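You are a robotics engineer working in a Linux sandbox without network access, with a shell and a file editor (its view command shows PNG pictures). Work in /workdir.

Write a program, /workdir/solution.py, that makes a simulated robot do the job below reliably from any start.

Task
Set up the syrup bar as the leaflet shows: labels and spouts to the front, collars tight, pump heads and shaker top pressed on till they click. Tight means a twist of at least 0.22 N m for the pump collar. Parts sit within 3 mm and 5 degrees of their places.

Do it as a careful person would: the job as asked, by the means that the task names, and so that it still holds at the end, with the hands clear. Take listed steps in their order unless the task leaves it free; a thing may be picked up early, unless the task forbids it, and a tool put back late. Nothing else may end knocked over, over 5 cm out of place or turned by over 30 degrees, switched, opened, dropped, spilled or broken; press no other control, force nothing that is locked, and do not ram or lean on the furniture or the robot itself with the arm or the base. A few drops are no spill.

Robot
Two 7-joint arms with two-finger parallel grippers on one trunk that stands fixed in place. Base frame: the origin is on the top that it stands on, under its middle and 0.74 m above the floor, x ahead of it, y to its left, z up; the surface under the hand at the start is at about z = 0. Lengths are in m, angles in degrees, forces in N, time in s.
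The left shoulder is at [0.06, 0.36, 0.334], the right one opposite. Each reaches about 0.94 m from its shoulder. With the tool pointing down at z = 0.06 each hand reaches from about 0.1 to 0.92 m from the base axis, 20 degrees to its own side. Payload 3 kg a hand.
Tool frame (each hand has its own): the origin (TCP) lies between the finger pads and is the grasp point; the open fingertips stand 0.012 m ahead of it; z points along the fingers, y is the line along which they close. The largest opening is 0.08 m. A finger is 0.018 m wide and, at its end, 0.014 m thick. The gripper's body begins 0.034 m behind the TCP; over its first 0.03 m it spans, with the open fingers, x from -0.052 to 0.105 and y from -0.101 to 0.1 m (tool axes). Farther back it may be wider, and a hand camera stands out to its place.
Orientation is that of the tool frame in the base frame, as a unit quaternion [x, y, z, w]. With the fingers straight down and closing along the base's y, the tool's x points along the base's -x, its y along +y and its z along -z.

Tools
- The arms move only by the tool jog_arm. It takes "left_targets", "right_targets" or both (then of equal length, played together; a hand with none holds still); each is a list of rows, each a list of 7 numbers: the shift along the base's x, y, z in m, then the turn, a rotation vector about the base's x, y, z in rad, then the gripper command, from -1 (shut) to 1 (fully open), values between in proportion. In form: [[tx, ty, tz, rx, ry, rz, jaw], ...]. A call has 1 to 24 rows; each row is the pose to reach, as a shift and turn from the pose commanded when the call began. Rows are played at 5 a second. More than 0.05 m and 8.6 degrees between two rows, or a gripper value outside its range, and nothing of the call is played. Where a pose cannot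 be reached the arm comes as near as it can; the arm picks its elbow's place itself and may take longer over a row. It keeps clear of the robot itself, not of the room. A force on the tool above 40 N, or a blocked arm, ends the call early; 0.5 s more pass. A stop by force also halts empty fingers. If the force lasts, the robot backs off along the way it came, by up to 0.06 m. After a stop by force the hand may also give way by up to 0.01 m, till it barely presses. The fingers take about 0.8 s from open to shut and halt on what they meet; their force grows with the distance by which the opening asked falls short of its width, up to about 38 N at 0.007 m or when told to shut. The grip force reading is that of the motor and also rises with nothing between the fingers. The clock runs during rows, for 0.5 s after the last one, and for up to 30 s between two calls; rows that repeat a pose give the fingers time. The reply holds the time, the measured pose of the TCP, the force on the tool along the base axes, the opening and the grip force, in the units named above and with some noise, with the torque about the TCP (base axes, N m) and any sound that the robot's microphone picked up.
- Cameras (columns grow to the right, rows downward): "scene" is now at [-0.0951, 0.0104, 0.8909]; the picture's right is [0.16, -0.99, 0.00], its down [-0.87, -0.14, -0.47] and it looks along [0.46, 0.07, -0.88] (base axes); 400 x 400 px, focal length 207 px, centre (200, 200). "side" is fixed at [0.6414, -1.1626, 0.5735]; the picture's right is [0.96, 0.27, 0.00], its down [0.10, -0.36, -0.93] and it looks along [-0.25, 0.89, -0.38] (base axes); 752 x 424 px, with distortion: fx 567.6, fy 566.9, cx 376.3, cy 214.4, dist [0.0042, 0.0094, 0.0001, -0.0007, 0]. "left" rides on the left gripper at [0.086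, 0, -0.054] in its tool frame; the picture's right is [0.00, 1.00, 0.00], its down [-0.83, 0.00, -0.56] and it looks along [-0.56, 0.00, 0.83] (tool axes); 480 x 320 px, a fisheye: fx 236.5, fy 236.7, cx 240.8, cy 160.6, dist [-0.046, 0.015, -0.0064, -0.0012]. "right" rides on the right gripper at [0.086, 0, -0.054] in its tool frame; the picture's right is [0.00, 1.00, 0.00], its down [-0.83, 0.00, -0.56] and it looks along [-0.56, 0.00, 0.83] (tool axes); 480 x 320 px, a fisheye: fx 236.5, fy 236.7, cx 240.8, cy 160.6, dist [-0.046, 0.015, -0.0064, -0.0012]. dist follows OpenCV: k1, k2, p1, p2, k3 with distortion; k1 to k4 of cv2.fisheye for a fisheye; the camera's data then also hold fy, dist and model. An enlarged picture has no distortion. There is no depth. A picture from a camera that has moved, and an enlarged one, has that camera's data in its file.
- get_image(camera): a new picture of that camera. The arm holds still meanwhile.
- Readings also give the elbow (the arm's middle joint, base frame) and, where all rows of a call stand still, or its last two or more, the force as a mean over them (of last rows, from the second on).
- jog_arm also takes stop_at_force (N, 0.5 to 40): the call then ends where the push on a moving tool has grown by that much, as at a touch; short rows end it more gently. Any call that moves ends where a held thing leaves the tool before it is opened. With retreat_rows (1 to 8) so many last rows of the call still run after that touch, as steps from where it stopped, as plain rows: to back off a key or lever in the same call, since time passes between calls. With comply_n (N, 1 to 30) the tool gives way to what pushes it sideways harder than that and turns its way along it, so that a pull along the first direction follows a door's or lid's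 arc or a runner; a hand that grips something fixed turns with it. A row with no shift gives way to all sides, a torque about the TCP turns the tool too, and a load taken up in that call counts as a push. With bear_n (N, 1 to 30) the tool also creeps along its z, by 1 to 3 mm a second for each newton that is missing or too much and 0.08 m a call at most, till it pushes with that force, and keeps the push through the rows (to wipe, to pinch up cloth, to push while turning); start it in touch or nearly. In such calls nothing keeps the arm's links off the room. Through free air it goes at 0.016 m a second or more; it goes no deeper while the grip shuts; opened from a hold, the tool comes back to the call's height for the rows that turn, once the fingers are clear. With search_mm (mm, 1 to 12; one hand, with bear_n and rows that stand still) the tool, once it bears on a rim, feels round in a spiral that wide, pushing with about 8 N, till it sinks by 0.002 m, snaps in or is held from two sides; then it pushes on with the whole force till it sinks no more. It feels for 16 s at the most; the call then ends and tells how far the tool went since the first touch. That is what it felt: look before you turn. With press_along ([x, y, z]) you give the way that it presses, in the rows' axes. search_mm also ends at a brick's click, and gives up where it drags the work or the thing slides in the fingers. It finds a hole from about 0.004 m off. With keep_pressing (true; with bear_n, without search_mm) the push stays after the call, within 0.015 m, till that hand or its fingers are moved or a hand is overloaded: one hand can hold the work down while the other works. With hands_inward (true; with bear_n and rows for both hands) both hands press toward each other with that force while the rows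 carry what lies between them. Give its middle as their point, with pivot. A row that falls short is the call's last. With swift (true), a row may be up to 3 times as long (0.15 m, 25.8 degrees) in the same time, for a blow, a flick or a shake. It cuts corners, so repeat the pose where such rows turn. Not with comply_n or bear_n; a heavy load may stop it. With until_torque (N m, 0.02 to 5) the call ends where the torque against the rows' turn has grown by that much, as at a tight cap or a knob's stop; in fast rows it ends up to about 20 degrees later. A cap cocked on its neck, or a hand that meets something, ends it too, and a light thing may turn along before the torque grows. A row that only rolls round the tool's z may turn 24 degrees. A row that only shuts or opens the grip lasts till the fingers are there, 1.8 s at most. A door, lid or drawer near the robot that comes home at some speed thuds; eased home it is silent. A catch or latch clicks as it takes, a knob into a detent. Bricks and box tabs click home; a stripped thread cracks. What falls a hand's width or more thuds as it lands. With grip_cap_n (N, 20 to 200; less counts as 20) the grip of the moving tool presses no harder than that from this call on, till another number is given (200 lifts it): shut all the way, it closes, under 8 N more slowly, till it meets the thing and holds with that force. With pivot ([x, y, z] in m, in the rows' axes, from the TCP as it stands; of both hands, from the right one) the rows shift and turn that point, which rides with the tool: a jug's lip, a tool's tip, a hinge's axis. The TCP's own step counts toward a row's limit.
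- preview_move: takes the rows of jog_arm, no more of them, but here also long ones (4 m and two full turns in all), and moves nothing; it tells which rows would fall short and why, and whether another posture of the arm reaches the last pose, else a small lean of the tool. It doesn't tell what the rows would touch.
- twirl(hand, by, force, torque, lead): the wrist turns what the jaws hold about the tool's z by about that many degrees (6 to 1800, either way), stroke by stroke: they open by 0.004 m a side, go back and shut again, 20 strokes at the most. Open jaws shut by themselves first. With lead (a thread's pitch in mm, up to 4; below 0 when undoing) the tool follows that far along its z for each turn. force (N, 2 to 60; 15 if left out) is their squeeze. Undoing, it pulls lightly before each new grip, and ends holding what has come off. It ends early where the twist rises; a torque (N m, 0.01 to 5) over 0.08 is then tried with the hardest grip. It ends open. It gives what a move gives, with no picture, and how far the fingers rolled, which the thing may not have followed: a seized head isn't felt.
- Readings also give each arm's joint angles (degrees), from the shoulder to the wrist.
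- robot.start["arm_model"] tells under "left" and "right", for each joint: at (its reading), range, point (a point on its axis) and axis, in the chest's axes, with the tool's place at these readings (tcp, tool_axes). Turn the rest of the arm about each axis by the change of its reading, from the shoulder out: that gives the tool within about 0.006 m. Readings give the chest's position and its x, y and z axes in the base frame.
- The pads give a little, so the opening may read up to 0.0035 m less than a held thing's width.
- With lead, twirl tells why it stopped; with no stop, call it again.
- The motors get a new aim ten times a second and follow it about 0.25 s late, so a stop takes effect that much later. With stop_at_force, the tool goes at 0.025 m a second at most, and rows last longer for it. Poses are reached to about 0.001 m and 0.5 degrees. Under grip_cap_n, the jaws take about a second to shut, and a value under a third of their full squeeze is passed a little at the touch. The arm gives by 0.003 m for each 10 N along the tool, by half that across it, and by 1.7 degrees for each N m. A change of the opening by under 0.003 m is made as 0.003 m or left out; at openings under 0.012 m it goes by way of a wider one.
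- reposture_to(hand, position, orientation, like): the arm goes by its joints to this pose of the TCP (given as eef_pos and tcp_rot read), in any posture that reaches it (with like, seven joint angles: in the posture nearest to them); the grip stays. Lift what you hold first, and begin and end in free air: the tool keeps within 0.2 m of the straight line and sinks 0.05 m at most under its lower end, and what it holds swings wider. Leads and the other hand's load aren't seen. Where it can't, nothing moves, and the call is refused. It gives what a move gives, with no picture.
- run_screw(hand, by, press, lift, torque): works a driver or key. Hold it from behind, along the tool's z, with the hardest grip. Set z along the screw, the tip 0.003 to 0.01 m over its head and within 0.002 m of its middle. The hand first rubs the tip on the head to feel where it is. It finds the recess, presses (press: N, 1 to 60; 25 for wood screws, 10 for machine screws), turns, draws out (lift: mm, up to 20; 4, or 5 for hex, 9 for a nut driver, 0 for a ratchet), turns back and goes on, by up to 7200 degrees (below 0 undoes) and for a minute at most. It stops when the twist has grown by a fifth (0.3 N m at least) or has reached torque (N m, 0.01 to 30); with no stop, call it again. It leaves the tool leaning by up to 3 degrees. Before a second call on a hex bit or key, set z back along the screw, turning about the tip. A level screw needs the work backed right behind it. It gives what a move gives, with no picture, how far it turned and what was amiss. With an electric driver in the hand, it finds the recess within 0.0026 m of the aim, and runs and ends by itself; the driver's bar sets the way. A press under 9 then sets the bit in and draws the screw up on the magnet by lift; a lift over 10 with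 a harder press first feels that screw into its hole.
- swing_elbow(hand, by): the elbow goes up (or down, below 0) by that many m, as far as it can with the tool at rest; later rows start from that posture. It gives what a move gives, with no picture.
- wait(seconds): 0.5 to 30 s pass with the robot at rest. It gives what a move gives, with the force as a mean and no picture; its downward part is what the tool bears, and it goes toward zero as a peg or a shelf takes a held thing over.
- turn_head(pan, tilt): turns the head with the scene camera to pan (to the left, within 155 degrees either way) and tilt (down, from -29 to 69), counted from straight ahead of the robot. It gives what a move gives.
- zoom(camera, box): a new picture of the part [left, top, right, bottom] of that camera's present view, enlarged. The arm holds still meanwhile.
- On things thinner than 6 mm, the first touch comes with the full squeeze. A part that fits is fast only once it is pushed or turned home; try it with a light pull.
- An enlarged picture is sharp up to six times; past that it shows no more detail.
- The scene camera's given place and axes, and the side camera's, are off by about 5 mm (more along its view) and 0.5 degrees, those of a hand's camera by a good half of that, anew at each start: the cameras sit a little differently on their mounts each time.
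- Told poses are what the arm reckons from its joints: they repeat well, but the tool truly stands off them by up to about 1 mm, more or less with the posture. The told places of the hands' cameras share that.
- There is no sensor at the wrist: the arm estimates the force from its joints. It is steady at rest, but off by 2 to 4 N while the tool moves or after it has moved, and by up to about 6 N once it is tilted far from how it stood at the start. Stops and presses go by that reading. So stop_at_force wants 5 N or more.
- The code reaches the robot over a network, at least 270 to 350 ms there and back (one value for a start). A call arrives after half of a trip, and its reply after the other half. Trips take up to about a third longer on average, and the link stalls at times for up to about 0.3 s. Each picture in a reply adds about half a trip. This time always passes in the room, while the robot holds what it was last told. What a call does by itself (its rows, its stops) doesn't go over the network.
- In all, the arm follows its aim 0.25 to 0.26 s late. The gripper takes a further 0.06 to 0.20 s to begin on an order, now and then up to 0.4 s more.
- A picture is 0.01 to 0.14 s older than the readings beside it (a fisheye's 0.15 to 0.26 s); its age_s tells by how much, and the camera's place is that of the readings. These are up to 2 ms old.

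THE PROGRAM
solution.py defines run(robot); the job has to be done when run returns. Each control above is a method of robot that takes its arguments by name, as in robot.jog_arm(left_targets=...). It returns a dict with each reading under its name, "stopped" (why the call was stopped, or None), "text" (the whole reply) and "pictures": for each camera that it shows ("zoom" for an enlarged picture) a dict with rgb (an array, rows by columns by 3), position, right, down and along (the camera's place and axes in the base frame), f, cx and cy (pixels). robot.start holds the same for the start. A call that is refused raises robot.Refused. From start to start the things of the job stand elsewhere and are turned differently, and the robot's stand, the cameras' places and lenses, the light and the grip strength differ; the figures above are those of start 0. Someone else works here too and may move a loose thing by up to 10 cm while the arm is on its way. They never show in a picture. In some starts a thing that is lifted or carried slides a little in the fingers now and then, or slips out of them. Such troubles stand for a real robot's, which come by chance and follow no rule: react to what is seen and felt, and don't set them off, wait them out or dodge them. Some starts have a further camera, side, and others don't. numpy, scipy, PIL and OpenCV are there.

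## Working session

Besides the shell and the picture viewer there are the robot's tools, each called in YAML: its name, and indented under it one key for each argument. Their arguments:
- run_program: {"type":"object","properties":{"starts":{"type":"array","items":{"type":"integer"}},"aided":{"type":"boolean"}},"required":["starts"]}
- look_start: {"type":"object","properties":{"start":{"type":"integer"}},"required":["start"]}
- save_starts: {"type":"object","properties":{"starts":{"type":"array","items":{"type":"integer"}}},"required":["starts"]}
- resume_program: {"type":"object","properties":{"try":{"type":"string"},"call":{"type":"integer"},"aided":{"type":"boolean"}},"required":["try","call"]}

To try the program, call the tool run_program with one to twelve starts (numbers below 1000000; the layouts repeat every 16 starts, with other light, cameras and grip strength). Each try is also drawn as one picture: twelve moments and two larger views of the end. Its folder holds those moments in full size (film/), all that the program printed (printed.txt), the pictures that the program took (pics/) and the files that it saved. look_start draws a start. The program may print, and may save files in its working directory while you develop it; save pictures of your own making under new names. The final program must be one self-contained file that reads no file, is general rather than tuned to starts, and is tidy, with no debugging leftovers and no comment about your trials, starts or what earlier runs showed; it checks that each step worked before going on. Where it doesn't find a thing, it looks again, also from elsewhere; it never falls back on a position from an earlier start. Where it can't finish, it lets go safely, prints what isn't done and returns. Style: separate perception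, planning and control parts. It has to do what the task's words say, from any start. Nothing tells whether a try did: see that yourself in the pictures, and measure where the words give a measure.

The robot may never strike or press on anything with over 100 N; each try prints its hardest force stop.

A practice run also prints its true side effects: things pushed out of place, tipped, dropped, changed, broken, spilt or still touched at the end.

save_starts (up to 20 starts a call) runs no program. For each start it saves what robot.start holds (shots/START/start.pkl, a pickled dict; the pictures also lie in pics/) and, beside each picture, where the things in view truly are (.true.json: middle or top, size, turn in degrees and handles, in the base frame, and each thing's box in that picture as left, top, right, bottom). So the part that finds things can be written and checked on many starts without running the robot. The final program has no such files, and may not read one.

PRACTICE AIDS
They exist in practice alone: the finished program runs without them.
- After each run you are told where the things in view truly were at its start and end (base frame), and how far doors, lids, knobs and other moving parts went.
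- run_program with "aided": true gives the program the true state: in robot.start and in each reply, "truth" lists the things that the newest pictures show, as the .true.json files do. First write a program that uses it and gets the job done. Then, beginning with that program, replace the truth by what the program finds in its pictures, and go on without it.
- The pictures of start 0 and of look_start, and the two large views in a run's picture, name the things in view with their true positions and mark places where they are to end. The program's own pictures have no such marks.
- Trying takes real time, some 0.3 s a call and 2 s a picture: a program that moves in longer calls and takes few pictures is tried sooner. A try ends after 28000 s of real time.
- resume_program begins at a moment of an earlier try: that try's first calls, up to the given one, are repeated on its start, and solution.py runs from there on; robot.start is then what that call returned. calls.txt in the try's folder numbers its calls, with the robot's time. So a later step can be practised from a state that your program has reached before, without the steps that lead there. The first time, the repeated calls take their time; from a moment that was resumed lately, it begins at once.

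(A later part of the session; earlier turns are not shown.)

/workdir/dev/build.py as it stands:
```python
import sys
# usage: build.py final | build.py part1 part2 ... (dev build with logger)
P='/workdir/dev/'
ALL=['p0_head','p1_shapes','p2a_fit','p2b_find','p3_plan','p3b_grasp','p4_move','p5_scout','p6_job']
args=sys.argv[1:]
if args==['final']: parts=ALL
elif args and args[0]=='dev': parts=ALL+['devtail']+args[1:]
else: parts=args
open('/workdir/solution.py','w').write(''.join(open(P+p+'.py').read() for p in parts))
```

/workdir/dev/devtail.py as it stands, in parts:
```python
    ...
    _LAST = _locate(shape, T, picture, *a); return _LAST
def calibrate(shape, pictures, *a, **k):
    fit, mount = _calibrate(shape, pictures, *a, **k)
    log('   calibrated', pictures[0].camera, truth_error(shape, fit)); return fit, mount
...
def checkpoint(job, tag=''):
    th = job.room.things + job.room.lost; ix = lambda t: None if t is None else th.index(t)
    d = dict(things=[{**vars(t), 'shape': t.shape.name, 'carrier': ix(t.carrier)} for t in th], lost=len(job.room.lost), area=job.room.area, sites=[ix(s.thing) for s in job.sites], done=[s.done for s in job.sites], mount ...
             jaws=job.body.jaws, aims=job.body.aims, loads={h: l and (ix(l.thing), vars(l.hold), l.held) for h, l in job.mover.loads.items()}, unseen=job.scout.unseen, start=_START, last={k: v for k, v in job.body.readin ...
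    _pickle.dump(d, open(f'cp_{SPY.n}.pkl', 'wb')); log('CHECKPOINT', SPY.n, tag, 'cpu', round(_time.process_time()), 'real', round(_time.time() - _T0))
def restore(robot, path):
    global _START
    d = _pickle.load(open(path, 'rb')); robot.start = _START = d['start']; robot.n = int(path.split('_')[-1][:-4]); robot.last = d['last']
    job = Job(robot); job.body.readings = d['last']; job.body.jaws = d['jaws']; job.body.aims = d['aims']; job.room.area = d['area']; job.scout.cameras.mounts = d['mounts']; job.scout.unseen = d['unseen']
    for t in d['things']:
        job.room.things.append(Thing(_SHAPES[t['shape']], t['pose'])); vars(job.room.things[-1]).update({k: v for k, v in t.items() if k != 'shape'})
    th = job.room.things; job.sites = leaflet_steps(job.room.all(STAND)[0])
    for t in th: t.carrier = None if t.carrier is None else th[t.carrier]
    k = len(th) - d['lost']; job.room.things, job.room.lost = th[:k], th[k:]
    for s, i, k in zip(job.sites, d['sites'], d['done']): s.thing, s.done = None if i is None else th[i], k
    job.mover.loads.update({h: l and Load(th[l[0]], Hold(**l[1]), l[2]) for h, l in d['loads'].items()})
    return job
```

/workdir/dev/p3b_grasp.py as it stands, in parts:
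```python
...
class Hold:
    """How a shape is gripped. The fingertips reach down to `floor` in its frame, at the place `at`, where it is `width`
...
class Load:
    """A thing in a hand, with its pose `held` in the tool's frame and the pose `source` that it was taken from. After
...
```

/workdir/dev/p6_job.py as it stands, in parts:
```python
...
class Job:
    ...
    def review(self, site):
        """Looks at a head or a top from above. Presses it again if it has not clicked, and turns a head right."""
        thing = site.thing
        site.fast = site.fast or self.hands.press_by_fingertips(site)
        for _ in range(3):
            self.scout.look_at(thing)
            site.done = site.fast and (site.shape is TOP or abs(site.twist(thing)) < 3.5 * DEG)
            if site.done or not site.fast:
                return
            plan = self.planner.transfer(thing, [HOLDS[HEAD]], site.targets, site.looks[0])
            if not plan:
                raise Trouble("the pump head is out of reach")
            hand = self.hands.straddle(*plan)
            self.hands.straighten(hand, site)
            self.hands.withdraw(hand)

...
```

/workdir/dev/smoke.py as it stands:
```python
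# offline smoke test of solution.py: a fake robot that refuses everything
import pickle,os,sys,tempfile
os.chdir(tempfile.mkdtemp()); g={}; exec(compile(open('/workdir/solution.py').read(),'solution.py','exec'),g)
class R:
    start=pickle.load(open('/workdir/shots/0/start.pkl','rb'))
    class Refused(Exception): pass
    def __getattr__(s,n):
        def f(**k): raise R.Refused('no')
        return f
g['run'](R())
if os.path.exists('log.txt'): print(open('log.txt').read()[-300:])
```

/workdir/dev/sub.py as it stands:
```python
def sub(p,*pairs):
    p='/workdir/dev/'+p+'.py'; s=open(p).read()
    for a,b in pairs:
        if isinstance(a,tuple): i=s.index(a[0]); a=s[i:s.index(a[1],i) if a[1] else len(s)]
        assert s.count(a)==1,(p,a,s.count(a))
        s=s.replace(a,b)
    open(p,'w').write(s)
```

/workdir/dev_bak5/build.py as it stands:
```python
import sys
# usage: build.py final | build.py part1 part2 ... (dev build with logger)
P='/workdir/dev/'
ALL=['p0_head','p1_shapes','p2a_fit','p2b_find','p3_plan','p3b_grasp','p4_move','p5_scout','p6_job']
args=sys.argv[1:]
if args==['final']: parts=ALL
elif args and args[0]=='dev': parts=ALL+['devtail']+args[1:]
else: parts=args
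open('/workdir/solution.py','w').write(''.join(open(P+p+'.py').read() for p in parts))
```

```bash
cd /workdir && python3 - <<'E'
exec(open('/workdir/dev/sub.py').read())
sub('p6_job',("""        thing = site.thing
        site.fast = site.fast or""","""        thing, site.done = site.thing, False
        site.fast = site.fast or"""))
sub('devtail',("def calibrate(shape, pictures, *a, **k):","""_locate_head, _locate_trough = locate_head, locate_trough
def locate_head(*a):
    global _LAST
    _LAST = _locate_head(*a); return _LAST
def locate_trough(*a):
    global _LAST
    _LAST = _locate_trough(*a); return _LAST
def calibrate(shape, pictures, *a, **k):"""),
("done=[s.done for s in job.sites],","done=[s.done for s in job.sites], fast=[s.fast for s in job.sites],"),
("    job.mover.loads.update({h: l and Load(th[l[0]], Hold(**l[1]), l[2]) for h, l in d['loads'].items()})","""    for s, k in zip(job.sites, d.get('fast', d['done'])): s.fast = k
    job.mover.loads.update({h: l and Load(th[l[0]], Hold(**l[1]), l[2], th[l[0]].pose) for h, l in d['loads'].items()})"""))
E
export OMP_NUM_THREADS=1 OPENBLAS_NUM_THREADS=1; python3 dev/build.py dev && python3 dev/smoke.py; cat dev/kin.py | head -60; cat dev/p1_shapes.py
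```

```text
Stopped: the table could not be surveyed.
Not done, or not confirmed: drip trough, cake batter flask, chocolate flask, raspberry flask, mint flask, pump of the cake batter flask, pump of the chocolate flask, pump of the raspberry flask, pump of the mint flask, collar of the cake batter flask, collar of the chocolate flask, collar of the raspberry flask, collar of the mint flask, head of the cake batter flask, head of the chocolate flask, head of the raspberry flask, head of the mint flask, sprinkle shaker, shaker top.
pump of the mint flask, collar of the cake batter flask, collar of the chocolate flask, collar of the raspberry flask, collar of the mint flask, head of the cake batter flask, head of the chocolate flask, head of the raspberry flask, head of the mint flask, sprinkle shaker, shaker top.
REAL 0 cpu 1

# kinematic dry run of the whole job from an explored room: python3 dev/kin.py START...
import sys,glob,json,time
exec(open('/workdir/dev/offjob.py').read())
def dry(path,start,verbose=False):
    job=restore(path); body=job.body; room=job.room
    tr=json.load(open(f'/workdir/shots/{start%16}/pics/000_scene.true.json'))['things']
    for cam in ('left','right','side'):
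        try: tr+=json.load(open(f'/workdir/shots/{start%16}/pics/000_{cam}.true.json'))['things']
        except FileNotFoundError: pass
    for sh in FLASKS:
        x=next((t for t in tr if t['name']==sh.name.replace(' flask',' syrup flask')),None)
        if x and not room.all(sh): room.add(sh,upright(*x['centre'][:2],0,x['yaw']*DEG))
        if x: room.all(sh)[0].pose=upright(*room.all(sh)[0].pose[:2,3],0,x['yaw']*DEG)
    if start==6: room.all(TROUGH)[0].pose=upright(.174,-.002,0,54*DEG)
    stats=dict(rep=0,jog=0,deg=0)
    def call(name,**k):
        if name=='reposture_to':
            h=k['hand']; q=body.arms[h].from_readings(np.array(k['like'])); stats['deg']+=np.degrees(np.abs(q-body.posture(h)).max()); setq(job,h,q); stats['rep']+=1
        elif name=='jog_arm':
            h='left' if 'left_targets' in k else 'right'; row=np.array(k[h+'_targets'][-1]); A=body.aims[h]; a=body.arms[h]
            B=pose(A[:3,3]+row[:3],Rotation.from_rotvec(row[3:6]).as_matrix()@A[:3,:3])
            tr_,ok=a.follow(body.posture(h)[None],[body.tool(h),B]); q=a.step_to(tr_[-1,0],B)[0]
            if np.abs(a.tool(q)-B).max()>.002 or a.joint_room(q)<0: print('   JOG FAILS',h,ok,[f.name for f in __import__('traceback').extract_stack()][-6:-2],np.degrees(body.posture(h)).round(),np.degrees(q).round(),row)
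            setq(job,h,q); body.aims[h]=A; stats['jog']+=1
            body.readings[h+'_width']=(row[6]+1)*.04 if row[6]>-1 else stats['w']
        body.readings={**body.readings,'stopped':None}; body.sounds.append('snap')
        return body.readings
    body.call=call
    sc=job.scout; sc.inspect=lambda *a,**k:None; sc.inspect_load=lambda *a,**k:None; sc.read_label=lambda f,**k:None
    hands=job.hands; hands.push=lambda hand,seated,force: body.move(hand,seated); hands.screw=hands.straighten=lambda *a:True
    job.check=lambda *a:True
    _pick=hands.pick; out=[]
    def pick(load,picks):
        stats['w']=load.hold.width; tilt=np.degrees(np.arcsin(np.clip(load.grip[2,0],-1,1)))*-1
        out.append(f"{picks[0].hand[0]}{'/%d'%round(tilt) if abs(tilt)>1 else ''}{'S' if load.hold.short or load.hold.at!=HOLDS[load.thing.shape].at else ''}:{picks[0].cost:.1f}"); return _pick(load,picks)
    hands.pick=pick
    _put=hands.put_by
    def put(*a): out.append('by'); return _put(*a)
    hands.put_by=put
    globals()['ATTEMPTS']=2
    t0=time.time()
    for s in job.sites:
        if s.thing: continue
        out.append('|'+s.name[:2]); t1=time.time()
        try: job.fill(s)
        except Trouble as e:
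            out.append(f'FAIL {e} {[np.round(t.pose[:2,3],3).tolist() for t in room.all(s.shape) if not t.placed]}'); break
        if time.time()-t1>15: out.append(f'({time.time()-t1:.0f}s)')
    print(start,f'cpu {time.time()-t0:.0f}',{k:round(v) for k,v in stats.items() if k!='w'},' '.join(out),flush=True)
    return job
if __name__=='__main__':
  for s in map(int,sys.argv[1:]):
    path={2:'runs/020_start2',4:'runs/020_start4',103:'runs/027_start103'}.get(s) or sorted(glob.glob(f'runs/02[34]_start{s}'))[-1]
    dry(min(glob.glob(path+'/cp_*.pkl'),key=lambda p:int(p.split('_')[-1][:-4])),s)


# ======================================================================================================
# The things. A thing's frame stands at the middle of its foot, z up, with its front toward -y.
# ======================================================================================================

def segment(a, b, spacing):
    a, b = np.array(a, float), np.array(b, float)
    count = max(2, int(np.linalg.norm(b - a) / spacing))
    t = (np.arange(count)[:, None] + 0.75) / (count + 0.5)
    return np.hstack([a + t * (b - a), np.tile(unit(b - a), (count, 1))])


def circle(radius, z, count, x=0.0, y=0.0):
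    angle = np.arange(count) * 2 * np.pi / count
    c, s, one = np.cos(angle), np.sin(angle), np.ones(count)
    return np.stack([x + radius * c, y + radius * s, z * one, -s, c, 0 * one], 1)


def rectangle(x, y, z, spacing, corner=0.0):
    return ([segment((x[0] + corner, v, z), (x[1] - corner, v, z), spacing) for v in y]
            + [segment((u, y[0] + corner, z), (u, y[1] - corner, z), spacing) for u in x])


def span(middle, half):
    return middle - half, middle + half


def walls(x, y, z, thickness):
    return [box((x[0], x[0] + thickness), y, z), box((x[1] - thickness, x[1]), y, z),
            box(x, (y[0], y[0] + thickness), z), box(x, (y[1] - thickness, y[1]), z)]


@dataclass(eq=False)
class Shape:
    """`creases` are rows of edge points with their tangents and `barrels` (radius, z0, z1, x, y) the round parts
    whose outline is seen. `opaque` solids hide what lies behind them and `bulk` is kept clear of. `lid` is the height of
    the level face that is looked for, with `marks` that show only from well above. The edges repeat after a turn by
    `symmetry` (0 for any turn)."""
    name: str
    creases: list
    opaque: list
    bulk: list
    barrels: list = field(default_factory=list)
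    lid: float = 0.0
    symmetry: float = 0.0
    marks: list = field(default_factory=list)

    @property
    def points(self):
        return np.vstack(self.creases)[:, :3]

    @property
    def radius(self):
        return np.linalg.norm(self.points[:, :2], axis=1).max()

    def edges(self, eye):
        rows = self.creases + (self.marks if eye[2] - self.lid > 0.45 * np.hypot(*eye[:2]) else [])
        for radius, z0, z1, *middle in self.barrels:
            dx, dy = eye[:2] - middle
            for side in (-1, 1) if np.hypot(dx, dy) > 2 * radius else ():
                angle = np.arctan2(dy, dx) + side * np.arccos(radius / np.hypot(dx, dy))
                outward = np.array([np.cos(angle), np.sin(angle)])
                if (outward * middle >= 0).all():
                    x, y = middle + radius * outward
                    rows.append(segment((x, y, z0), (x, y, z1), max((radius + np.hypot(*middle) / 2) / 6, 0.001)))
        return rows


FLOOR_Z = 0.016
POCKET_X, POCKET_Y = (-0.152, -0.076, 0.0, 0.076), 0.0255
RING_X, TROUGH_X, TROUGH_Y = 0.152, -0.038, -0.0335


def stand_shape():
    plate = span(0, 0.1948), span(0, 0.0623)
    rim, bed = (span(TROUGH_X, 0.15), span(TROUGH_Y, 0.025)), (span(TROUGH_X, 0.146), span(TROUGH_Y, 0.021))
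    creases = rectangle(*plate, FLOOR_Z - 0.0003, 0.005, 0.003) + rectangle(*plate, 0.0003, 0.005, 0.003)
    creases += rectangle(*rim, 0.022, 0.008) + rectangle(*bed, 0.022, 0.008) + rectangle(*bed, FLOOR_Z, 0.008)
    creases += [circle(0.0276, 0.036, 36, RING_X, POCKET_Y), circle(0.0247, 0.036, 36, RING_X, POCKET_Y),
                circle(0.0276, FLOOR_Z, 24, RING_X, POCKET_Y)]
    opaque = [box(*plate, (0.001, FLOOR_Z - 0.001)), cylinder(0.0276, (0.01, 0.036), RING_X, POCKET_Y)] + walls(*rim, (0.01, 0.022), 0.004)
    for x in POCKET_X:
        for half, z, spacing in ((0.031, 0.044, 0.005), (0.028, 0.044, 0.005), (0.031, FLOOR_Z, 0.008), (0.026, FLOOR_Z, 0.008)):
            creases += rectangle(span(x, half), span(POCKET_Y, half), z, spacing)
        opaque += walls(span(x, 0.031), span(POCKET_Y, 0.031), (0.01, 0.044), 0.003)
    bulk = [box(*plate, (0, 0.022)), box((-0.183, 0.107), span(POCKET_Y, 0.031), (0, 0.044)),
            cylinder(0.028, (0, 0.036), RING_X, POCKET_Y)]
    return Shape("stand", creases, opaque, bulk, lid=FLOOR_Z, symmetry=2 * np.pi)


def flask_shape(name):
    top, foot, core = span(0, 0.0245), span(0, 0.025), span(0, 0.0232)
    creases = rectangle(top, top, 0.103, 0.002, 0.004) + rectangle(foot, foot, 0.001, 0.004, 0.005)
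    creases += [circle(0.014, 0.1343, 20), circle(0.0107, 0.134, 14), circle(0.023, 0.1028, 28)]
    barrels = [(0.014, 0.117, 0.134, 0, 0)] + [(0.005, 0.004, 0.098, x, y) for x in span(0, 0.02) for y in span(0, 0.02)]
    opaque = [box(core, core, (0.001, 0.103)), cylinder(0.0135, (0.1, 0.133))]
    return Shape(name, creases, opaque, [box(top, top, (0, 0.103)), cylinder(0.015, (0.1, 0.135))], barrels, 0.103, np.pi / 2)


def round_shape(name, steps, rings, lid):
    """A turned part from its steps (radius, z0, z1) and its visible rings (radius, z)."""
    solids = [cylinder(radius, (z0, z1)) for radius, z0, z1 in steps]
    creases = [circle(radius, z, int(16 + 1800 * radius)) for radius, z in rings]
    return Shape(name, creases, solids, solids, [(*step, 0, 0) for step in steps], lid)


def stacked(lower, upper, height):
    """The shape of one turned part with another on it."""
    lift = upright(0, 0, height)
    return replace(lower, creases=lower.creases + [rows + [0, 0, height, 0, 0, 0] for rows in upper.creases],
                   opaque=lower.opaque + moved(upper.opaque, lift),
                   barrels=lower.barrels + [np.add(barrel, (0, height, height, 0, 0)) for barrel in upper.barrels])


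def head_shape():
    body = round_shape("pump head", [(0.014, 0, 0.0188)], [(0.014, 0.0188), (0.012, 0.0209), (0.014, 0.0137), (0.014, 0.0)], 0.02)
    sides, tip, heights = span(0, 0.004), -0.0552, ((0.0192, 0.0163), (0.011, 0.0104))
    spout = [segment((x, -0.014, root), (x, tip, end), 0.0015) for x in sides for root, end in heights]
    spout += [segment((sides[0], tip, z), (sides[1], tip, z), 0.0015) for _, z in heights]
    spout += [segment((x, tip, 0.0104), (x, tip, 0.0163), 0.0015) for x in sides]
    solids = body.bulk + [box(sides, (tip, -0.01), (0.011, 0.0163)),
                          box(sides, (0.0003, 0.045), (-0.004, 0)).moved(pose((0, tip, 0.0163), turn("x", 4 * DEG)))]
    return replace(body, creases=body.creases + spout, opaque=solids, bulk=body.bulk + [box(sides, (tip, -0.01), (0.0105, 0.019))],
                   symmetry=2 * np.pi)


def top_shape():
    rings = [(0.0231, z) for z in (0.0, 0.0121, 0.014, 0.0161)] + [(0.0215, 0.0177)]
    body = round_shape("shaker top", [(0.0232, 0.0, 0.0161)], rings, 0.0177)
    dots = [circle(0.0015, 0.0177, 6, *middle[:2]) for radius, count in ((0, 1), (0.0068, 6), (0.0136, 12))
            for middle in circle(radius, 0, count)]
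    solids = body.bulk + [cylinder(0.0213, (0.016, 0.0177))]
    return replace(body, marks=dots, opaque=solids, bulk=solids, symmetry=np.pi / 3)


def trough_shape():
    x, y, inside = span(0, 0.145), span(0, 0.02), (span(0, 0.1424), span(0, 0.0174))
    creases = (rectangle(span(0, 0.1445), span(0, 0.0197), 0.019, 0.002, 0.005) + rectangle(*inside, 0.0195, 0.002, 0.004)
               + rectangle(*inside, 0.002, 0.002, 0.004) + rectangle(x, y, 0.001, 0.004, 0.006))
    creases = [rows[::3] if len(rows) > 30 else rows for rows in creases]
    opaque = walls(span(0, 0.1442), span(0, 0.0192), (0, 0.019), 0.0014) + [box(x, y, (0, 0.001))]
    return Shape("drip trough", creases, opaque, walls(x, y, (0, 0.02), 0.0015), lid=0.02, symmetry=np.pi)


def rack_shape():
    x, y = span(0, 0.109), span(0, 0.0217)
    creases = rectangle(x, y, RACK_Z, 0.004) + [circle(0.0136, RACK_Z + 0.0015, 16, hole) for hole in RACK_HOLES]
    return Shape("rack", creases, [box(x, y, (RACK_Z - 0.012, RACK_Z))], [box(x, span(0, 0.031), (0, RACK_Z))],
                 lid=RACK_Z, symmetry=np.pi)


def leaflet_shape():
    lean = pose(rotation=turn("x", 60 * DEG))
    flat = rectangle(span(0, 0.212), (0, 0.302), 0, 0.008) + rectangle((0.01, 0.196), (0.015, 0.074), 0, 0.003)
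    creases = [np.hstack([apply(lean, rows[:, :3]), apply(lean, rows[:, 3:])]) for rows in flat]
    bulk = [box(span(0, 0.214), (0, 0.306), (-0.02, 0)).moved(lean), box(span(0, 0.214), (0.12, 0.2), (0, 0.2))]
    return Shape("leaflet", creases, bulk[:1], bulk, symmetry=2 * np.pi)


RACK_Z, RACKED_Z, RACK_HOLES = 0.122, 0.006, (-0.078, -0.026, 0.026, 0.078)
STAND, TROUGH, HEAD, TOP = stand_shape(), trough_shape(), head_shape(), top_shape()
FLASKS = [flask_shape(flavour + " flask") for flavour in ("cake batter", "chocolate", "raspberry", "mint")]
RACK, LEAFLET = rack_shape(), leaflet_shape()
PUMP = round_shape("pump", [(0.003, 0.001, 0.064), (0.009, 0.081, 0.116), (0.0136, 0.116, 0.1175), (0.006, 0.1175, 0.145), (0.004, 0.146, 0.155)],
                   [(0.003, 0.0005), (0.0135, 0.1175), (0.006, 0.1448), (0.004, 0.155), (0.003, 0.156)], 0.1175)
COLLAR = round_shape("pump collar", [(0.0184, 0.0, 0.013)], [(0.0177, 0.0171), (0.0065, 0.0171), (0.0182, 0.0)], 0.017)
COLLAR.opaque = COLLAR.bulk = COLLAR.bulk + [cylinder(0.0177, (0.013, 0.0171))]
SHAKER = round_shape("sprinkle shaker", [(0.022, 0.002, 0.0547)],
                     [(0.022, 0.0), (0.022, 0.0547), (0.0188, 0.0575), (0.0165, 0.0575), (0.0196, 0.0666), (0.0166, 0.0676)], 0.03)
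SHAKER.bulk = SHAKER.bulk + [cylinder(0.0196, (0.054, 0.068))]
COLLAR_Z = 0.1035
COLLARED_PUMP = stacked(PUMP, COLLAR, COLLAR_Z)
```

run_program:
  starts: [112,114,118,120,113,117,121,127,99,98,108,109]
  aided: true

```text
start 112: the program ran to its end; ended at 1534 s after 609 calls; force stops 0; side effects: none; picture: runs/029_start112/film.png
truly, at the start (base frame, m): syrup stand middle [0.432, 0.036, 0.022], turned -90.0 degrees; drip trough middle [0.323, 0.049, 0.01], turned -90.0 degrees; cake batter syrup flask middle [0.605, 0.294, 0.068], turned 87.0 degrees; pump middle [0.488, -0.254, 0.084], turned -92.0 degrees; chocolate syrup flask middle [0.335, 0.304, 0.068], turned 155.0 degrees; pump middle [0.486, -0.306, 0.084], turned -92.0 degrees; raspberry syrup flask middle [0.313, 0.541, 0.068], turned 54.0 degrees; pump middle [0.485, -0.358, 0.084], turned -92.0 degrees; mint syrup flask middle [0.101, 0.201, 0.068], turned -18.0 degrees; pump middle [0.483, -0.41, 0.084], turned -92.0 degrees; sprinkle shaker middle [0.418, 0.443, 0.034], turned -180.0 degrees; pump collar middle [0.208, -0.178, 0.009], turned -122.0 degrees; pump head middle [0.353, -0.217, 0.011], turned -10.0 degrees; pump collar middle [0.258, -0.303, 0.009], turned -68.0 degrees; pump head middle [0.384, -0.378, 0.011], turned 140.0 degrees; pump collar middle [0.179, -0.299, 0.009], turned -75.0 degrees
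truly, at the end (base frame, m): syrup stand middle [0.432, 0.036, 0.022], turned -90.0 degrees; drip trough middle [0.398, 0.074, 0.026], turned -90.0 degrees; cake batter syrup flask middle [0.457, 0.188, 0.084], turned -89.0 degrees; pump middle [0.458, 0.188, 0.113], turned -60.0 degrees; chocolate syrup flask middle [0.457, 0.111, 0.084], turned -90.0 degrees; pump middle [0.458, 0.111, 0.113], turned -25.0 degrees; raspberry syrup flask middle [0.457, 0.036, 0.084], turned -90.0 degrees; pump middle [0.456, 0.036, 0.113], turned -30.0 degrees; mint syrup flask middle [0.457, -0.04, 0.084], turned -91.0 degrees; pump middle [0.457, -0.04, 0.113], turned -63.0 degrees; sprinkle shaker middle [0.456, -0.116, 0.05], turned 2.0 degrees; pump collar middle [0.457, 0.188, 0.147], turned -105.0 degrees; pump head middle [0.436, 0.036, 0.191], turned -90.0 degrees; pump collar middle [0.457, 0.111, 0.147], turned -21.0 degrees; pump head middle [0.437, -0.04, 0.191], turned -91.0 degrees; pump collar middle [0.457, 0.036, 0.147], turned -27.0 degrees
The syrup bar is set up.

start 114: the program ran to its end; ended at 1432 s after 576 calls; force stops 0; side effects: none; picture: runs/029_start114/film.png
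truly, at the start (base frame, m): syrup stand middle [0.397, 0.147, 0.022], turned -90.0 degrees; drip trough middle [0.231, 0.184, 0.01], turned -83.0 degrees; cake batter syrup flask middle [0.55, 0.5, 0.068], turned 56.0 degrees; pump middle [0.496, -0.153, 0.084], turned -100.0 degrees; chocolate syrup flask middle [0.218, 0.638, 0.068], turned -21.0 degrees; pump middle [0.487, -0.204, 0.084], turned -100.0 degrees; raspberry syrup flask middle [0.457, 0.556, 0.068], turned 134.0 degrees; pump middle [0.479, -0.255, 0.084], turned -100.0 degrees; mint syrup flask middle [0.384, 0.417, 0.068], turned 37.0 degrees; pump middle [0.47, -0.307, 0.084], turned -100.0 degrees; sprinkle shaker middle [0.335, 0.574, 0.034], turned -115.0 degrees; pump collar middle [0.198, -0.012, 0.009], turned -179.0 degrees; pump head middle [0.364, -0.109, 0.011], turned 97.0 degrees; pump collar middle [0.185, -0.143, 0.009], turned -108.0 degrees; pump head middle [0.366, -0.196, 0.011], turned -7.0 degrees; pump collar middle [0.26, -0.16, 0.009], turned -89.0 degrees
truly, at the end (base frame, m): syrup stand middle [0.397, 0.147, 0.022], turned -90.0 degrees; drip trough middle [0.363, 0.184, 0.026], turned -90.0 degrees; cake batter syrup flask middle [0.421, 0.3, 0.084], turned -88.0 degrees; pump middle [0.422, 0.299, 0.113], turned -119.0 degrees; chocolate syrup flask middle [0.422, 0.223, 0.084], turned -88.0 degrees; pump middle [0.421, 0.223, 0.113], turned -59.0 degrees; raspberry syrup flask middle [0.423, 0.147, 0.084], turned -88.0 degrees; pump middle [0.423, 0.148, 0.113], turned -59.0 degrees; mint syrup flask middle [0.423, 0.071, 0.084], turned -88.0 degrees; pump middle [0.423, 0.072, 0.113], turned -29.0 degrees; sprinkle shaker middle [0.423, -0.005, 0.05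], turned -175.0 degrees; pump collar middle [0.421, 0.3, 0.147], turned -161.0 degrees; pump head middle [0.401, 0.223, 0.191], turned -90.0 degrees; pump collar middle [0.423, 0.147, 0.147], turned -87.0 degrees; pump head middle [0.402, 0.148, 0.191], turned -90.0 degrees; pump collar middle [0.422, 0.223, 0.147], turned -9.0 degrees
The syrup bar is set up.

start 118: the program ran to its end; ended at 1659 s after 705 calls; force stops 0; side effects: none; picture: runs/029_start118/film.png
truly, at the start (base frame, m): syrup stand middle [0.367, -0.011, 0.022], turned -87.0 degrees; drip trough middle [0.174, -0.002, 0.01], turned 54.0 degrees; cake batter syrup flask middle [0.355, 0.255, 0.068], turned -160.0 degrees; pump middle [0.416, -0.355, 0.084], turned -62.0 degrees; chocolate syrup flask middle [0.583, 0.41, 0.068], turned -24.0 degrees; pump middle [0.441, -0.401, 0.084], turned -62.0 degrees; raspberry syrup flask middle [0.489, 0.021, 0.068], turned 53.0 degrees; pump middle [0.465, -0.447, 0.084], turned -62.0 degrees; mint syrup flask middle [0.513, 0.26, 0.068], turned -8.0 degrees; pump middle [0.49, -0.493, 0.084], turned -62.0 degrees; sprinkle shaker middle [0.346, 0.335, 0.034], turned -76.0 degrees; pump collar middle [0.136, -0.214, 0.009], turned 123.0 degrees; pump head middle [0.311, -0.269, 0.011], turned -3.0 degrees; pump collar middle [0.223, -0.34, 0.009], turned -136.0 degrees; pump head middle [0.328, -0.381, 0.011], turned -6.0 degrees; pump collar middle [0.227, -0.413, 0.009], turned -62.0 degrees
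truly, at the end (base frame, m): syrup stand middle [0.367, -0.011, 0.022], turned -87.0 degrees; drip trough middle [0.332, 0.025, 0.026], turned 93.0 degrees; cake batter syrup flask middle [0.385, 0.143, 0.084], turned -86.0 degrees; pump middle [0.385, 0.143, 0.113], turned -114.0 degrees; chocolate syrup flask middle [0.389, 0.066, 0.084], turned -86.0 degrees; pump middle [0.389, 0.066, 0.113], turned -27.0 degrees; raspberry syrup flask middle [0.393, -0.01, 0.084], turned -86.0 degrees; pump middle [0.393, -0.01, 0.113], turned -26.0 degrees; mint syrup flask middle [0.397, -0.086, 0.084], turned -86.0 degrees; pump middle [0.397, -0.086, 0.113], turned -27.0 degrees; sprinkle shaker middle [0.4, -0.162, 0.05], turned -104.0 degrees; pump collar middle [0.385, 0.143, 0.147], turned -122.0 degrees; pump head middle [0.372, -0.011, 0.191], turned -87.0 degrees; pump collar middle [0.389, 0.066, 0.147], turned -24.0 degrees; pump head middle [0.376, -0.087, 0.191], turned -87.0 degrees; pump collar middle [0.393, -0.01, 0.147], turned -129.0 degrees
The syrup bar is set up.

start 120: the program ran to its end; ended at 1561 s after 595 calls; force stops 0; side effects: none; picture: runs/029_start120/film.png
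truly, at the start (base frame, m): syrup stand middle [0.414, 0.186, 0.022], turned -88.0 degrees; drip trough middle [0.205, 0.177, 0.01], turned 53.0 degrees; cake batter syrup flask middle [0.176, 0.468, 0.068], turned -122.0 degrees; pump middle [0.433, -0.099, 0.084], turned -93.0 degrees; chocolate syrup flask middle [0.356, 0.484, 0.068], turned -156.0 degrees; pump middle [0.431, -0.151, 0.084], turned -93.0 degrees; raspberry syrup flask middle [0.63, 0.452, 0.068], turned 32.0 degrees; pump middle [0.428, -0.203, 0.084], turned -93.0 degrees; mint syrup flask middle [0.528, 0.452, 0.068], turned 110.0 degrees; pump middle [0.426, -0.255, 0.084], turned -93.0 degrees; sprinkle shaker middle [0.375, 0.628, 0.034], turned -87.0 degrees; pump collar middle [0.151, -0.005, 0.009], turned -55.0 degrees; pump head middle [0.347, -0.102, 0.011], turned 13.0 degrees; pump collar middle [0.185, -0.084, 0.009], turned -36.0 degrees; pump head middle [0.345, -0.194, 0.011], turned -9.0 degrees; pump collar middle [0.137, -0.208, 0.009], turned -126.0 degrees
truly, at the end (base frame, m): syrup stand middle [0.414, 0.186, 0.022], turned -88.0 degrees; drip trough middle [0.379, 0.222, 0.026], turned -88.0 degrees; cake batter syrup flask middle [0.434, 0.339, 0.084], turned -88.0 degrees; pump middle [0.434, 0.338, 0.113], turned -88.0 degrees; chocolate syrup flask middle [0.437, 0.262, 0.084], turned -87.0 degrees; pump middle [0.436, 0.263, 0.113], turned -27.0 degrees; raspberry syrup flask middle [0.44, 0.186, 0.084], turned -89.0 degrees; pump middle [0.44, 0.187, 0.113], turned -59.0 degrees; mint syrup flask middle [0.443, 0.11, 0.084], turned -87.0 degrees; pump middle [0.442, 0.11, 0.113], turned -58.0 degrees; sprinkle shaker middle [0.446, 0.035, 0.05], turned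 95.0 degrees; pump collar middle [0.434, 0.339, 0.147], turned 55.0 degrees; pump head middle [0.419, 0.185, 0.191], turned -87.0 degrees; pump collar middle [0.437, 0.262, 0.147], turned 105.0 degrees; pump head middle [0.422, 0.109, 0.191], turned -88.0 degrees; pump collar middle [0.443, 0.11, 0.147], turned -46.0 degrees
The syrup bar is set up.

start 113: the program ran to its end; ended at 1456 s after 612 calls; force stops 1, the hardest at 44 N; side effects: none; picture: runs/029_start113/film.png
truly, at the start (base frame, m): syrup stand middle [0.387, -0.157, 0.022], turned -89.0 degrees; drip trough middle [0.269, -0.099, 0.01], turned -87.0 degrees; cake batter syrup flask middle [0.112, 0.227, 0.068], turned -179.0 degrees; pump middle [0.536, -0.434, 0.084], turned -119.0 degrees; chocolate syrup flask middle [0.483, 0.3, 0.068], turned 25.0 degrees; pump middle [0.511, -0.479, 0.084], turned -119.0 degrees; raspberry syrup flask middle [0.478, 0.112, 0.068], turned -178.0 degrees; pump middle [0.486, -0.525, 0.084], turned -119.0 degrees; mint syrup flask middle [0.19, -0.003, 0.068], turned -14.0 degrees; pump middle [0.461, -0.571, 0.084], turned -119.0 degrees; sprinkle shaker middle [0.234, 0.3, 0.034], turned 130.0 degrees; pump collar middle [0.19, -0.337, 0.009], turned -99.0 degrees; pump head middle [0.335, -0.4, 0.011], turned 70.0 degrees; pump collar middle [0.242, -0.42, 0.009], turned -69.0 degrees; pump head middle [0.365, -0.509, 0.011], turned 27.0 degrees; pump collar middle [0.17, -0.524, 0.009], turned 147.0 degrees
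truly, at the end (base frame, m): syrup stand middle [0.387, -0.157, 0.022], turned -89.0 degrees; drip trough middle [0.354, -0.119, 0.026], turned -89.0 degrees; cake batter syrup flask middle [0.41, -0.003, 0.084], turned -88.0 degrees; pump middle [0.41, -0.003, 0.113], turned -88.0 degrees; chocolate syrup flask middle [0.411, -0.079, 0.084], turned -89.0 degrees; pump middle [0.411, -0.079, 0.113], turned -58.0 degrees; raspberry syrup flask middle [0.412, -0.156, 0.084], turned -88.0 degrees; pump middle [0.412, -0.156, 0.113], turned -59.0 degrees; mint syrup flask middle [0.415, -0.232, 0.084], turned -88.0 degrees; pump middle [0.415, -0.232, 0.113], turned -89.0 degrees; sprinkle shaker middle [0.417, -0.308, 0.05], turned 101.0 degrees; pump collar middle [0.411, -0.079, 0.147], turned -20.0 degrees; pump head middle [0.392, -0.157, 0.191], turned -88.0 degrees; pump collar middle [0.412, -0.156, 0.147], turned -15.0 degrees; pump head middle [0.395, -0.233, 0.191], turned -89.0 degrees; pump collar middle [0.415, -0.232, 0.147], turned -165.0 degrees
The syrup bar is set up.

start 117: the program ran to its end; ended at 1490 s after 594 calls; force stops 0; side effects: none; picture: runs/029_start117/film.png
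truly, at the start (base frame, m): syrup stand middle [0.38, -0.05, 0.022], turned -89.0 degrees; drip trough middle [0.508, 0.027, 0.01], turned -99.0 degrees; cake batter syrup flask middle [0.436, 0.244, 0.068], turned -175.0 degrees; pump middle [0.482, -0.354, 0.084], turned -105.0 degrees; chocolate syrup flask middle [0.506, 0.471, 0.068], turned 173.0 degrees; pump middle [0.468, -0.405, 0.084], turned -105.0 degrees; raspberry syrup flask middle [0.498, 0.348, 0.068], turned -135.0 degrees; pump middle [0.455, -0.455, 0.084], turned -105.0 degrees; mint syrup flask middle [0.208, 0.011, 0.068], turned 123.0 degrees; pump middle [0.442, -0.505, 0.084], turned -105.0 degrees; sprinkle shaker middle [0.23, 0.412, 0.034], turned -48.0 degrees; pump collar middle [0.168, -0.248, 0.009], turned 109.0 degrees; pump head middle [0.328, -0.306, 0.011], turned -11.0 degrees; pump collar middle [0.227, -0.219, 0.009], turned -91.0 degrees; pump head middle [0.349, -0.401, 0.011], turned -20.0 degrees; pump collar middle [0.232, -0.449, 0.009], turned -94.0 degrees
truly, at the end (base frame, m): syrup stand middle [0.38, -0.05, 0.022], turned -89.0 degrees; drip trough middle [0.347, -0.012, 0.026], turned -89.0 degrees; cake batter syrup flask middle [0.404, 0.103, 0.084], turned -88.0 degrees; pump middle [0.404, 0.103, 0.113], turned -56.0 degrees; chocolate syrup flask middle [0.404, 0.026, 0.084], turned -88.0 degrees; pump middle [0.404, 0.026, 0.113], turned -28.0 degrees; raspberry syrup flask middle [0.405, -0.049, 0.084], turned -90.0 degrees; pump middle [0.405, -0.049, 0.113], turned -60.0 degrees; mint syrup flask middle [0.407, -0.125, 0.084], turned -89.0 degrees; pump middle [0.407, -0.125, 0.113], turned -60.0 degrees; sprinkle shaker middle [0.408, -0.201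, 0.05], turned -47.0 degrees; pump collar middle [0.404, 0.026, 0.147], turned -23.0 degrees; pump head middle [0.384, 0.026, 0.191], turned -89.0 degrees; pump collar middle [0.404, 0.103, 0.147], turned -70.0 degrees; pump head middle [0.384, -0.049, 0.191], turned -89.0 degrees; pump collar middle [0.405, -0.049, 0.147], turned 14.0 degrees
The syrup bar is set up.

start 121: the program ran to its end; ended at 1396 s after 562 calls; force stops 0; side effects: none; picture: runs/029_start121/film.png
truly, at the start (base frame, m): syrup stand middle [0.422, -0.047, 0.022], turned -95.0 degrees; drip trough middle [0.189, 0.004, 0.01], turned -136.0 degrees; cake batter syrup flask middle [0.187, 0.348, 0.068], turned -8.0 degrees; pump middle [0.48, -0.364, 0.084], turned -116.0 degrees; chocolate syrup flask middle [0.507, 0.201, 0.068], turned 85.0 degrees; pump middle [0.458, -0.41, 0.084], turned -116.0 degrees; raspberry syrup flask middle [0.485, 0.35, 0.068], turned 156.0 degrees; pump middle [0.435, -0.457, 0.084], turned -116.0 degrees; mint syrup flask middle [0.395, 0.287, 0.068], turned 138.0 degrees; pump middle [0.413, -0.504, 0.084], turned -116.0 degrees; sprinkle shaker middle [0.379, 0.421, 0.034], turned 52.0 degrees; pump collar middle [0.145, -0.218, 0.009], turned 96.0 degrees; pump head middle [0.333, -0.298, 0.011], turned 4.0 degrees; pump collar middle [0.192, -0.291, 0.009], turned -72.0 degrees; pump head middle [0.336, -0.402, 0.011], turned 2.0 degrees; pump collar middle [0.234, -0.404, 0.009], turned -103.0 degrees
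truly, at the end (base frame, m): syrup stand middle [0.422, -0.047, 0.022], turned -95.0 degrees; drip trough middle [0.392, -0.007, 0.026], turned -95.0 degrees; cake batter syrup flask middle [0.459, 0.103, 0.084], turned -94.0 degrees; pump middle [0.46, 0.103, 0.113], turned -93.0 degrees; chocolate syrup flask middle [0.453, 0.027, 0.084], turned -94.0 degrees; pump middle [0.454, 0.027, 0.113], turned -62.0 degrees; raspberry syrup flask middle [0.447, -0.05, 0.084], turned -93.0 degrees; pump middle [0.447, -0.05, 0.113], turned -62.0 degrees; mint syrup flask middle [0.441, -0.125, 0.084], turned -93.0 degrees; pump middle [0.441, -0.125, 0.113], turned -64.0 degrees; sprinkle shaker middle [0.434, -0.2, 0.05], turned -41.0 degrees; pump collar middle [0.459, 0.103, 0.147], turned 172.0 degrees; pump head middle [0.427, -0.048, 0.191], turned -95.0 degrees; pump collar middle [0.447, -0.05, 0.147], turned -117.0 degrees; pump head middle [0.42, -0.123, 0.191], turned -94.0 degrees; pump collar middle [0.441, -0.125, 0.147], turned -147.0 degrees
The syrup bar is set up.

start 127: the program ran to its end; ended at 1357 s after 549 calls; force stops 0; side effects: none; picture: runs/029_start127/film.png
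truly, at the start (base frame, m): syrup stand middle [0.407, 0.092, 0.022], turned -82.0 degrees; drip trough middle [0.275, 0.081, 0.01], turned -93.0 degrees; cake batter syrup flask middle [0.62, 0.497, 0.068], turned 163.0 degrees; pump middle [0.528, -0.222, 0.084], turned -87.0 degrees; chocolate syrup flask middle [0.145, 0.198, 0.068], turned 92.0 degrees; pump middle [0.53, -0.273, 0.084], turned -87.0 degrees; raspberry syrup flask middle [0.354, 0.567, 0.068], turned -9.0 degrees; pump middle [0.532, -0.325, 0.084], turned -87.0 degrees; mint syrup flask middle [0.461, 0.391, 0.068], turned 84.0 degrees; pump middle [0.535, -0.377, 0.084], turned -87.0 degrees; sprinkle shaker middle [0.341, 0.388, 0.034], turned -135.0 degrees; pump collar middle [0.245, -0.128, 0.009], turned -78.0 degrees; pump head middle [0.345, -0.184, 0.011], turned 6.0 degrees; pump collar middle [0.247, -0.202, 0.009], turned -101.0 degrees; pump head middle [0.435, -0.285, 0.011], turned -47.0 degrees; pump collar middle [0.185, -0.278, 0.009], turned -93.0 degrees
truly, at the end (base frame, m): syrup stand middle [0.407, 0.092, 0.022], turned -82.0 degrees; drip trough middle [0.368, 0.125, 0.026], turned -82.0 degrees; cake batter syrup flask middle [0.41, 0.246, 0.084], turned -81.0 degrees; pump middle [0.41, 0.246, 0.113], turned 40.0 degrees; chocolate syrup flask middle [0.421, 0.171, 0.084], turned -80.0 degrees; pump middle [0.421, 0.172, 0.113], turned -20.0 degrees; raspberry syrup flask middle [0.432, 0.096, 0.084], turned -82.0 degrees; pump middle [0.432, 0.096, 0.113], turned -51.0 degrees; mint syrup flask middle [0.443, 0.022, 0.084], turned -81.0 degrees; pump middle [0.443, 0.021, 0.113], turned -51.0 degrees; sprinkle shaker middle [0.453, -0.054, 0.05], turned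 172.0 degrees; pump collar middle [0.41, 0.246, 0.147], turned 8.0 degrees; pump head middle [0.4, 0.168, 0.191], turned -81.0 degrees; pump collar middle [0.421, 0.171, 0.147], turned -42.0 degrees; pump head middle [0.412, 0.093, 0.191], turned -81.0 degrees; pump collar middle [0.443, 0.022, 0.147], turned -169.0 degrees
The syrup bar is set up.

start 99: the program ran to its end; ended at 1612 s after 575 calls; force stops 0; side effects: none; picture: runs/029_start99/film.png
truly, at the start (base frame, m): syrup stand middle [0.392, -0.154, 0.022], turned 90.0 degrees; drip trough middle [0.24, -0.112, 0.01], turned -93.0 degrees; cake batter syrup flask middle [0.362, 0.198, 0.068], turned -29.0 degrees; pump middle [0.49, -0.406, 0.084], turned -95.0 degrees; chocolate syrup flask middle [0.118, -0.083, 0.068], turned 83.0 degrees; pump middle [0.486, -0.458, 0.084], turned -95.0 degrees; raspberry syrup flask middle [0.466, 0.236, 0.068], turned 20.0 degrees; pump middle [0.481, -0.51, 0.084], turned -95.0 degrees; mint syrup flask middle [0.133, 0.005, 0.068], turned 171.0 degrees; pump middle [0.477, -0.562, 0.084], turned -95.0 degrees; sprinkle shaker middle [0.366, 0.34, 0.034], turned -82.0 degrees; pump collar middle [0.28, -0.384, 0.009], turned -101.0 degrees; pump head middle [0.403, -0.448, 0.011], turned -7.0 degrees; pump collar middle [0.188, -0.458, 0.009], turned -57.0 degrees; pump head middle [0.333, -0.483, 0.011], turned -121.0 degrees; pump collar middle [0.208, -0.534, 0.009], turned -98.0 degrees
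truly, at the end (base frame, m): syrup stand middle [0.392, -0.154, 0.022], turned 90.0 degrees; drip trough middle [0.425, -0.193, 0.026], turned -90.0 degrees; cake batter syrup flask middle [0.367, -0.307, 0.084], turned 90.0 degrees; pump middle [0.367, -0.307, 0.113], turned -91.0 degrees; chocolate syrup flask middle [0.367, -0.231, 0.084], turned 91.0 degrees; pump middle [0.368, -0.231, 0.113], turned -60.0 degrees; raspberry syrup flask middle [0.366, -0.155, 0.084], turned 90.0 degrees; pump middle [0.366, -0.155, 0.113], turned -61.0 degrees; mint syrup flask middle [0.365, -0.078, 0.084], turned 91.0 degrees; pump middle [0.365, -0.077, 0.113], turned -29.0 degrees; sprinkle shaker middle [0.365, -0.002, 0.05], turned 129.0 degrees; pump collar middle [0.367, -0.307, 0.147], turned -54.0 degrees; pump head middle [0.386, -0.077, 0.191], turned 90.0 degrees; pump collar middle [0.366, -0.155, 0.147], turned 79.0 degrees; pump head middle [0.387, -0.307, 0.191], turned 90.0 degrees; pump collar middle [0.365, -0.078, 0.147], turned 11.0 degrees
The syrup bar is set up.

start 98: the program ran to its end; ended at 2649 s after 1221 calls; force stops 0; side effects: none; picture: runs/029_start98/film.png
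truly, at the start (base frame, m): syrup stand middle [0.397, 0.147, 0.022], turned -90.0 degrees; drip trough middle [0.231, 0.184, 0.01], turned -83.0 degrees; cake batter syrup flask middle [0.55, 0.5, 0.068], turned 56.0 degrees; pump middle [0.496, -0.153, 0.084], turned -100.0 degrees; chocolate syrup flask middle [0.218, 0.638, 0.068], turned -21.0 degrees; pump middle [0.487, -0.204, 0.084], turned -100.0 degrees; raspberry syrup flask middle [0.457, 0.556, 0.068], turned 134.0 degrees; pump middle [0.478, -0.256, 0.084], turned -100.0 degrees; mint syrup flask middle [0.385, 0.416, 0.068], turned 37.0 degrees; pump middle [0.47, -0.307, 0.084], turned -100.0 degrees; sprinkle shaker middle [0.336, 0.574, 0.034], turned -115.0 degrees; pump collar middle [0.198, -0.012, 0.009], turned -179.0 degrees; pump head middle [0.364, -0.109, 0.011], turned 97.0 degrees; pump collar middle [0.185, -0.143, 0.009], turned -108.0 degrees; pump head middle [0.365, -0.197, 0.011], turned -7.0 degrees; pump collar middle [0.26, -0.16, 0.009], turned -89.0 degrees
truly, at the end (base frame, m): syrup stand middle [0.397, 0.147, 0.022], turned -90.0 degrees; drip trough middle [0.363, 0.186, 0.026], turned -90.0 degrees; cake batter syrup flask middle [0.422, 0.299, 0.084], turned -88.0 degrees; pump middle [0.422, 0.299, 0.113], turned -123.0 degrees; chocolate syrup flask middle [0.422, 0.223, 0.084], turned -88.0 degrees; pump middle [0.422, 0.223, 0.113], turned -88.0 degrees; raspberry syrup flask middle [0.422, 0.147, 0.084], turned -88.0 degrees; pump middle [0.422, 0.148, 0.113], turned -58.0 degrees; mint syrup flask middle [0.423, 0.071, 0.084], turned -91.0 degrees; pump middle [0.423, 0.071, 0.113], turned -25.0 degrees; sprinkle shaker middle [0.336, 0.574, 0.034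], turned -115.0 degrees; pump collar middle [0.422, 0.299, 0.147], turned -157.0 degrees; pump head middle [0.286, -0.153, 0.01], turned 170.0 degrees; pump collar middle [0.422, 0.147, 0.147], turned -82.0 degrees; pump head middle [0.365, -0.197, 0.011], turned -7.0 degrees; pump collar middle [0.422, 0.223, 0.147], turned -28.0 degrees
Stopped: the head of the chocolate flask could not be fitted.
Not done, or not confirmed: head of the chocolate flask, head of the raspberry flask, head of the mint flask, sprinkle shaker, shaker top.

start 108: the program ran to its end; ended at 1446 s after 589 calls; force stops 0; side effects: none; picture: runs/029_start108/film.png
truly, at the start (base frame, m): syrup stand middle [0.39, -0.14, 0.022], turned -90.0 degrees; drip trough middle [0.175, -0.146, 0.01], turned 44.0 degrees; cake batter syrup flask middle [0.547, 0.182, 0.068], turned 68.0 degrees; pump middle [0.505, -0.444, 0.084], turned -95.0 degrees; chocolate syrup flask middle [0.436, 0.274, 0.068], turned -55.0 degrees; pump middle [0.501, -0.496, 0.084], turned -95.0 degrees; raspberry syrup flask middle [0.505, -0.106, 0.068], turned 76.0 degrees; pump middle [0.497, -0.547, 0.084], turned -95.0 degrees; mint syrup flask middle [0.443, 0.139, 0.068], turned 55.0 degrees; pump middle [0.492, -0.599, 0.084], turned -95.0 degrees; sprinkle shaker middle [0.275, 0.286, 0.034], turned -85.0 degrees; pump collar middle [0.274, -0.32, 0.009], turned -93.0 degrees; pump head middle [0.413, -0.393, 0.011], turned 10.0 degrees; pump collar middle [0.27, -0.397, 0.009], turned -84.0 degrees; pump head middle [0.313, -0.476, 0.011], turned -2.0 degrees; pump collar middle [0.185, -0.504, 0.009], turned -89.0 degrees
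truly, at the end (base frame, m): syrup stand middle [0.39, -0.14, 0.022], turned -90.0 degrees; drip trough middle [0.355, -0.102, 0.026], turned 90.0 degrees; cake batter syrup flask middle [0.415, 0.012, 0.084], turned -88.0 degrees; pump middle [0.415, 0.013, 0.113], turned -29.0 degrees; chocolate syrup flask middle [0.414, -0.064, 0.084], turned -89.0 degrees; pump middle [0.414, -0.064, 0.113], turned -59.0 degrees; raspberry syrup flask middle [0.415, -0.14, 0.084], turned -89.0 degrees; pump middle [0.415, -0.139, 0.113], turned -30.0 degrees; mint syrup flask middle [0.414, -0.216, 0.084], turned -91.0 degrees; pump middle [0.414, -0.216, 0.113], turned -61.0 degrees; sprinkle shaker middle [0.416, -0.292, 0.05], turned -113.0 degrees; pump collar middle [0.415, 0.012, 0.147], turned -132.0 degrees; pump head middle [0.394, -0.064, 0.191], turned -90.0 degrees; pump collar middle [0.414, -0.064, 0.147], turned -95.0 degrees; pump head middle [0.394, -0.139, 0.191], turned -90.0 degrees; pump collar middle [0.414, -0.216, 0.147], turned -12.0 degrees
The syrup bar is set up.

start 109: the program ran to its end; ended at 1726 s after 686 calls; force stops 0; side effects: none; picture: runs/029_start109/film.png
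truly, at the start (base frame, m): syrup stand middle [0.384, -0.144, 0.022], turned -90.0 degrees; drip trough middle [0.244, -0.102, 0.01], turned 84.0 degrees; cake batter syrup flask middle [0.426, 0.194, 0.068], turned -33.0 degrees; pump middle [0.438, -0.415, 0.084], turned -88.0 degrees; chocolate syrup flask middle [0.052, 0.162, 0.068], turned 31.0 degrees; pump middle [0.44, -0.467, 0.084], turned -88.0 degrees; raspberry syrup flask middle [0.519, 0.207, 0.068], turned -117.0 degrees; pump middle [0.442, -0.519, 0.084], turned -88.0 degrees; mint syrup flask middle [0.502, -0.087, 0.068], turned -129.0 degrees; pump middle [0.444, -0.571, 0.084], turned -88.0 degrees; sprinkle shaker middle [0.406, 0.3, 0.034], turned -60.0 degrees; pump collar middle [0.225, -0.385, 0.009], turned -102.0 degrees; pump head middle [0.346, -0.401, 0.011], turned -26.0 degrees; pump collar middle [0.162, -0.431, 0.009], turned -101.0 degrees; pump head middle [0.334, -0.495, 0.011], turned -4.0 degrees; pump collar middle [0.232, -0.477, 0.009], turned -113.0 degrees
truly, at the end (base frame, m): syrup stand middle [0.384, -0.144, 0.022], turned -90.0 degrees; drip trough middle [0.35, -0.107, 0.026], turned 90.0 degrees; cake batter syrup flask middle [0.409, 0.008, 0.084], turned -89.0 degrees; pump middle [0.409, 0.007, 0.113], turned -59.0 degrees; chocolate syrup flask middle [0.409, -0.068, 0.084], turned -88.0 degrees; pump middle [0.409, -0.068, 0.113], turned -31.0 degrees; raspberry syrup flask middle [0.41, -0.144, 0.084], turned -89.0 degrees; pump middle [0.41, -0.144, 0.113], turned -32.0 degrees; mint syrup flask middle [0.411, -0.221, 0.084], turned -90.0 degrees; pump middle [0.411, -0.22, 0.113], turned -30.0 degrees; sprinkle shaker middle [0.41, -0.296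, 0.05], turned -90.0 degrees; pump collar middle [0.409, 0.008, 0.147], turned -174.0 degrees; pump head middle [0.389, -0.144, 0.191], turned -90.0 degrees; pump collar middle [0.411, -0.221, 0.147], turned 38.0 degrees; pump head middle [0.389, -0.068, 0.191], turned -90.0 degrees; pump collar middle [0.409, -0.068, 0.147], turned -2.0 degrees
The syrup bar is set up.
```

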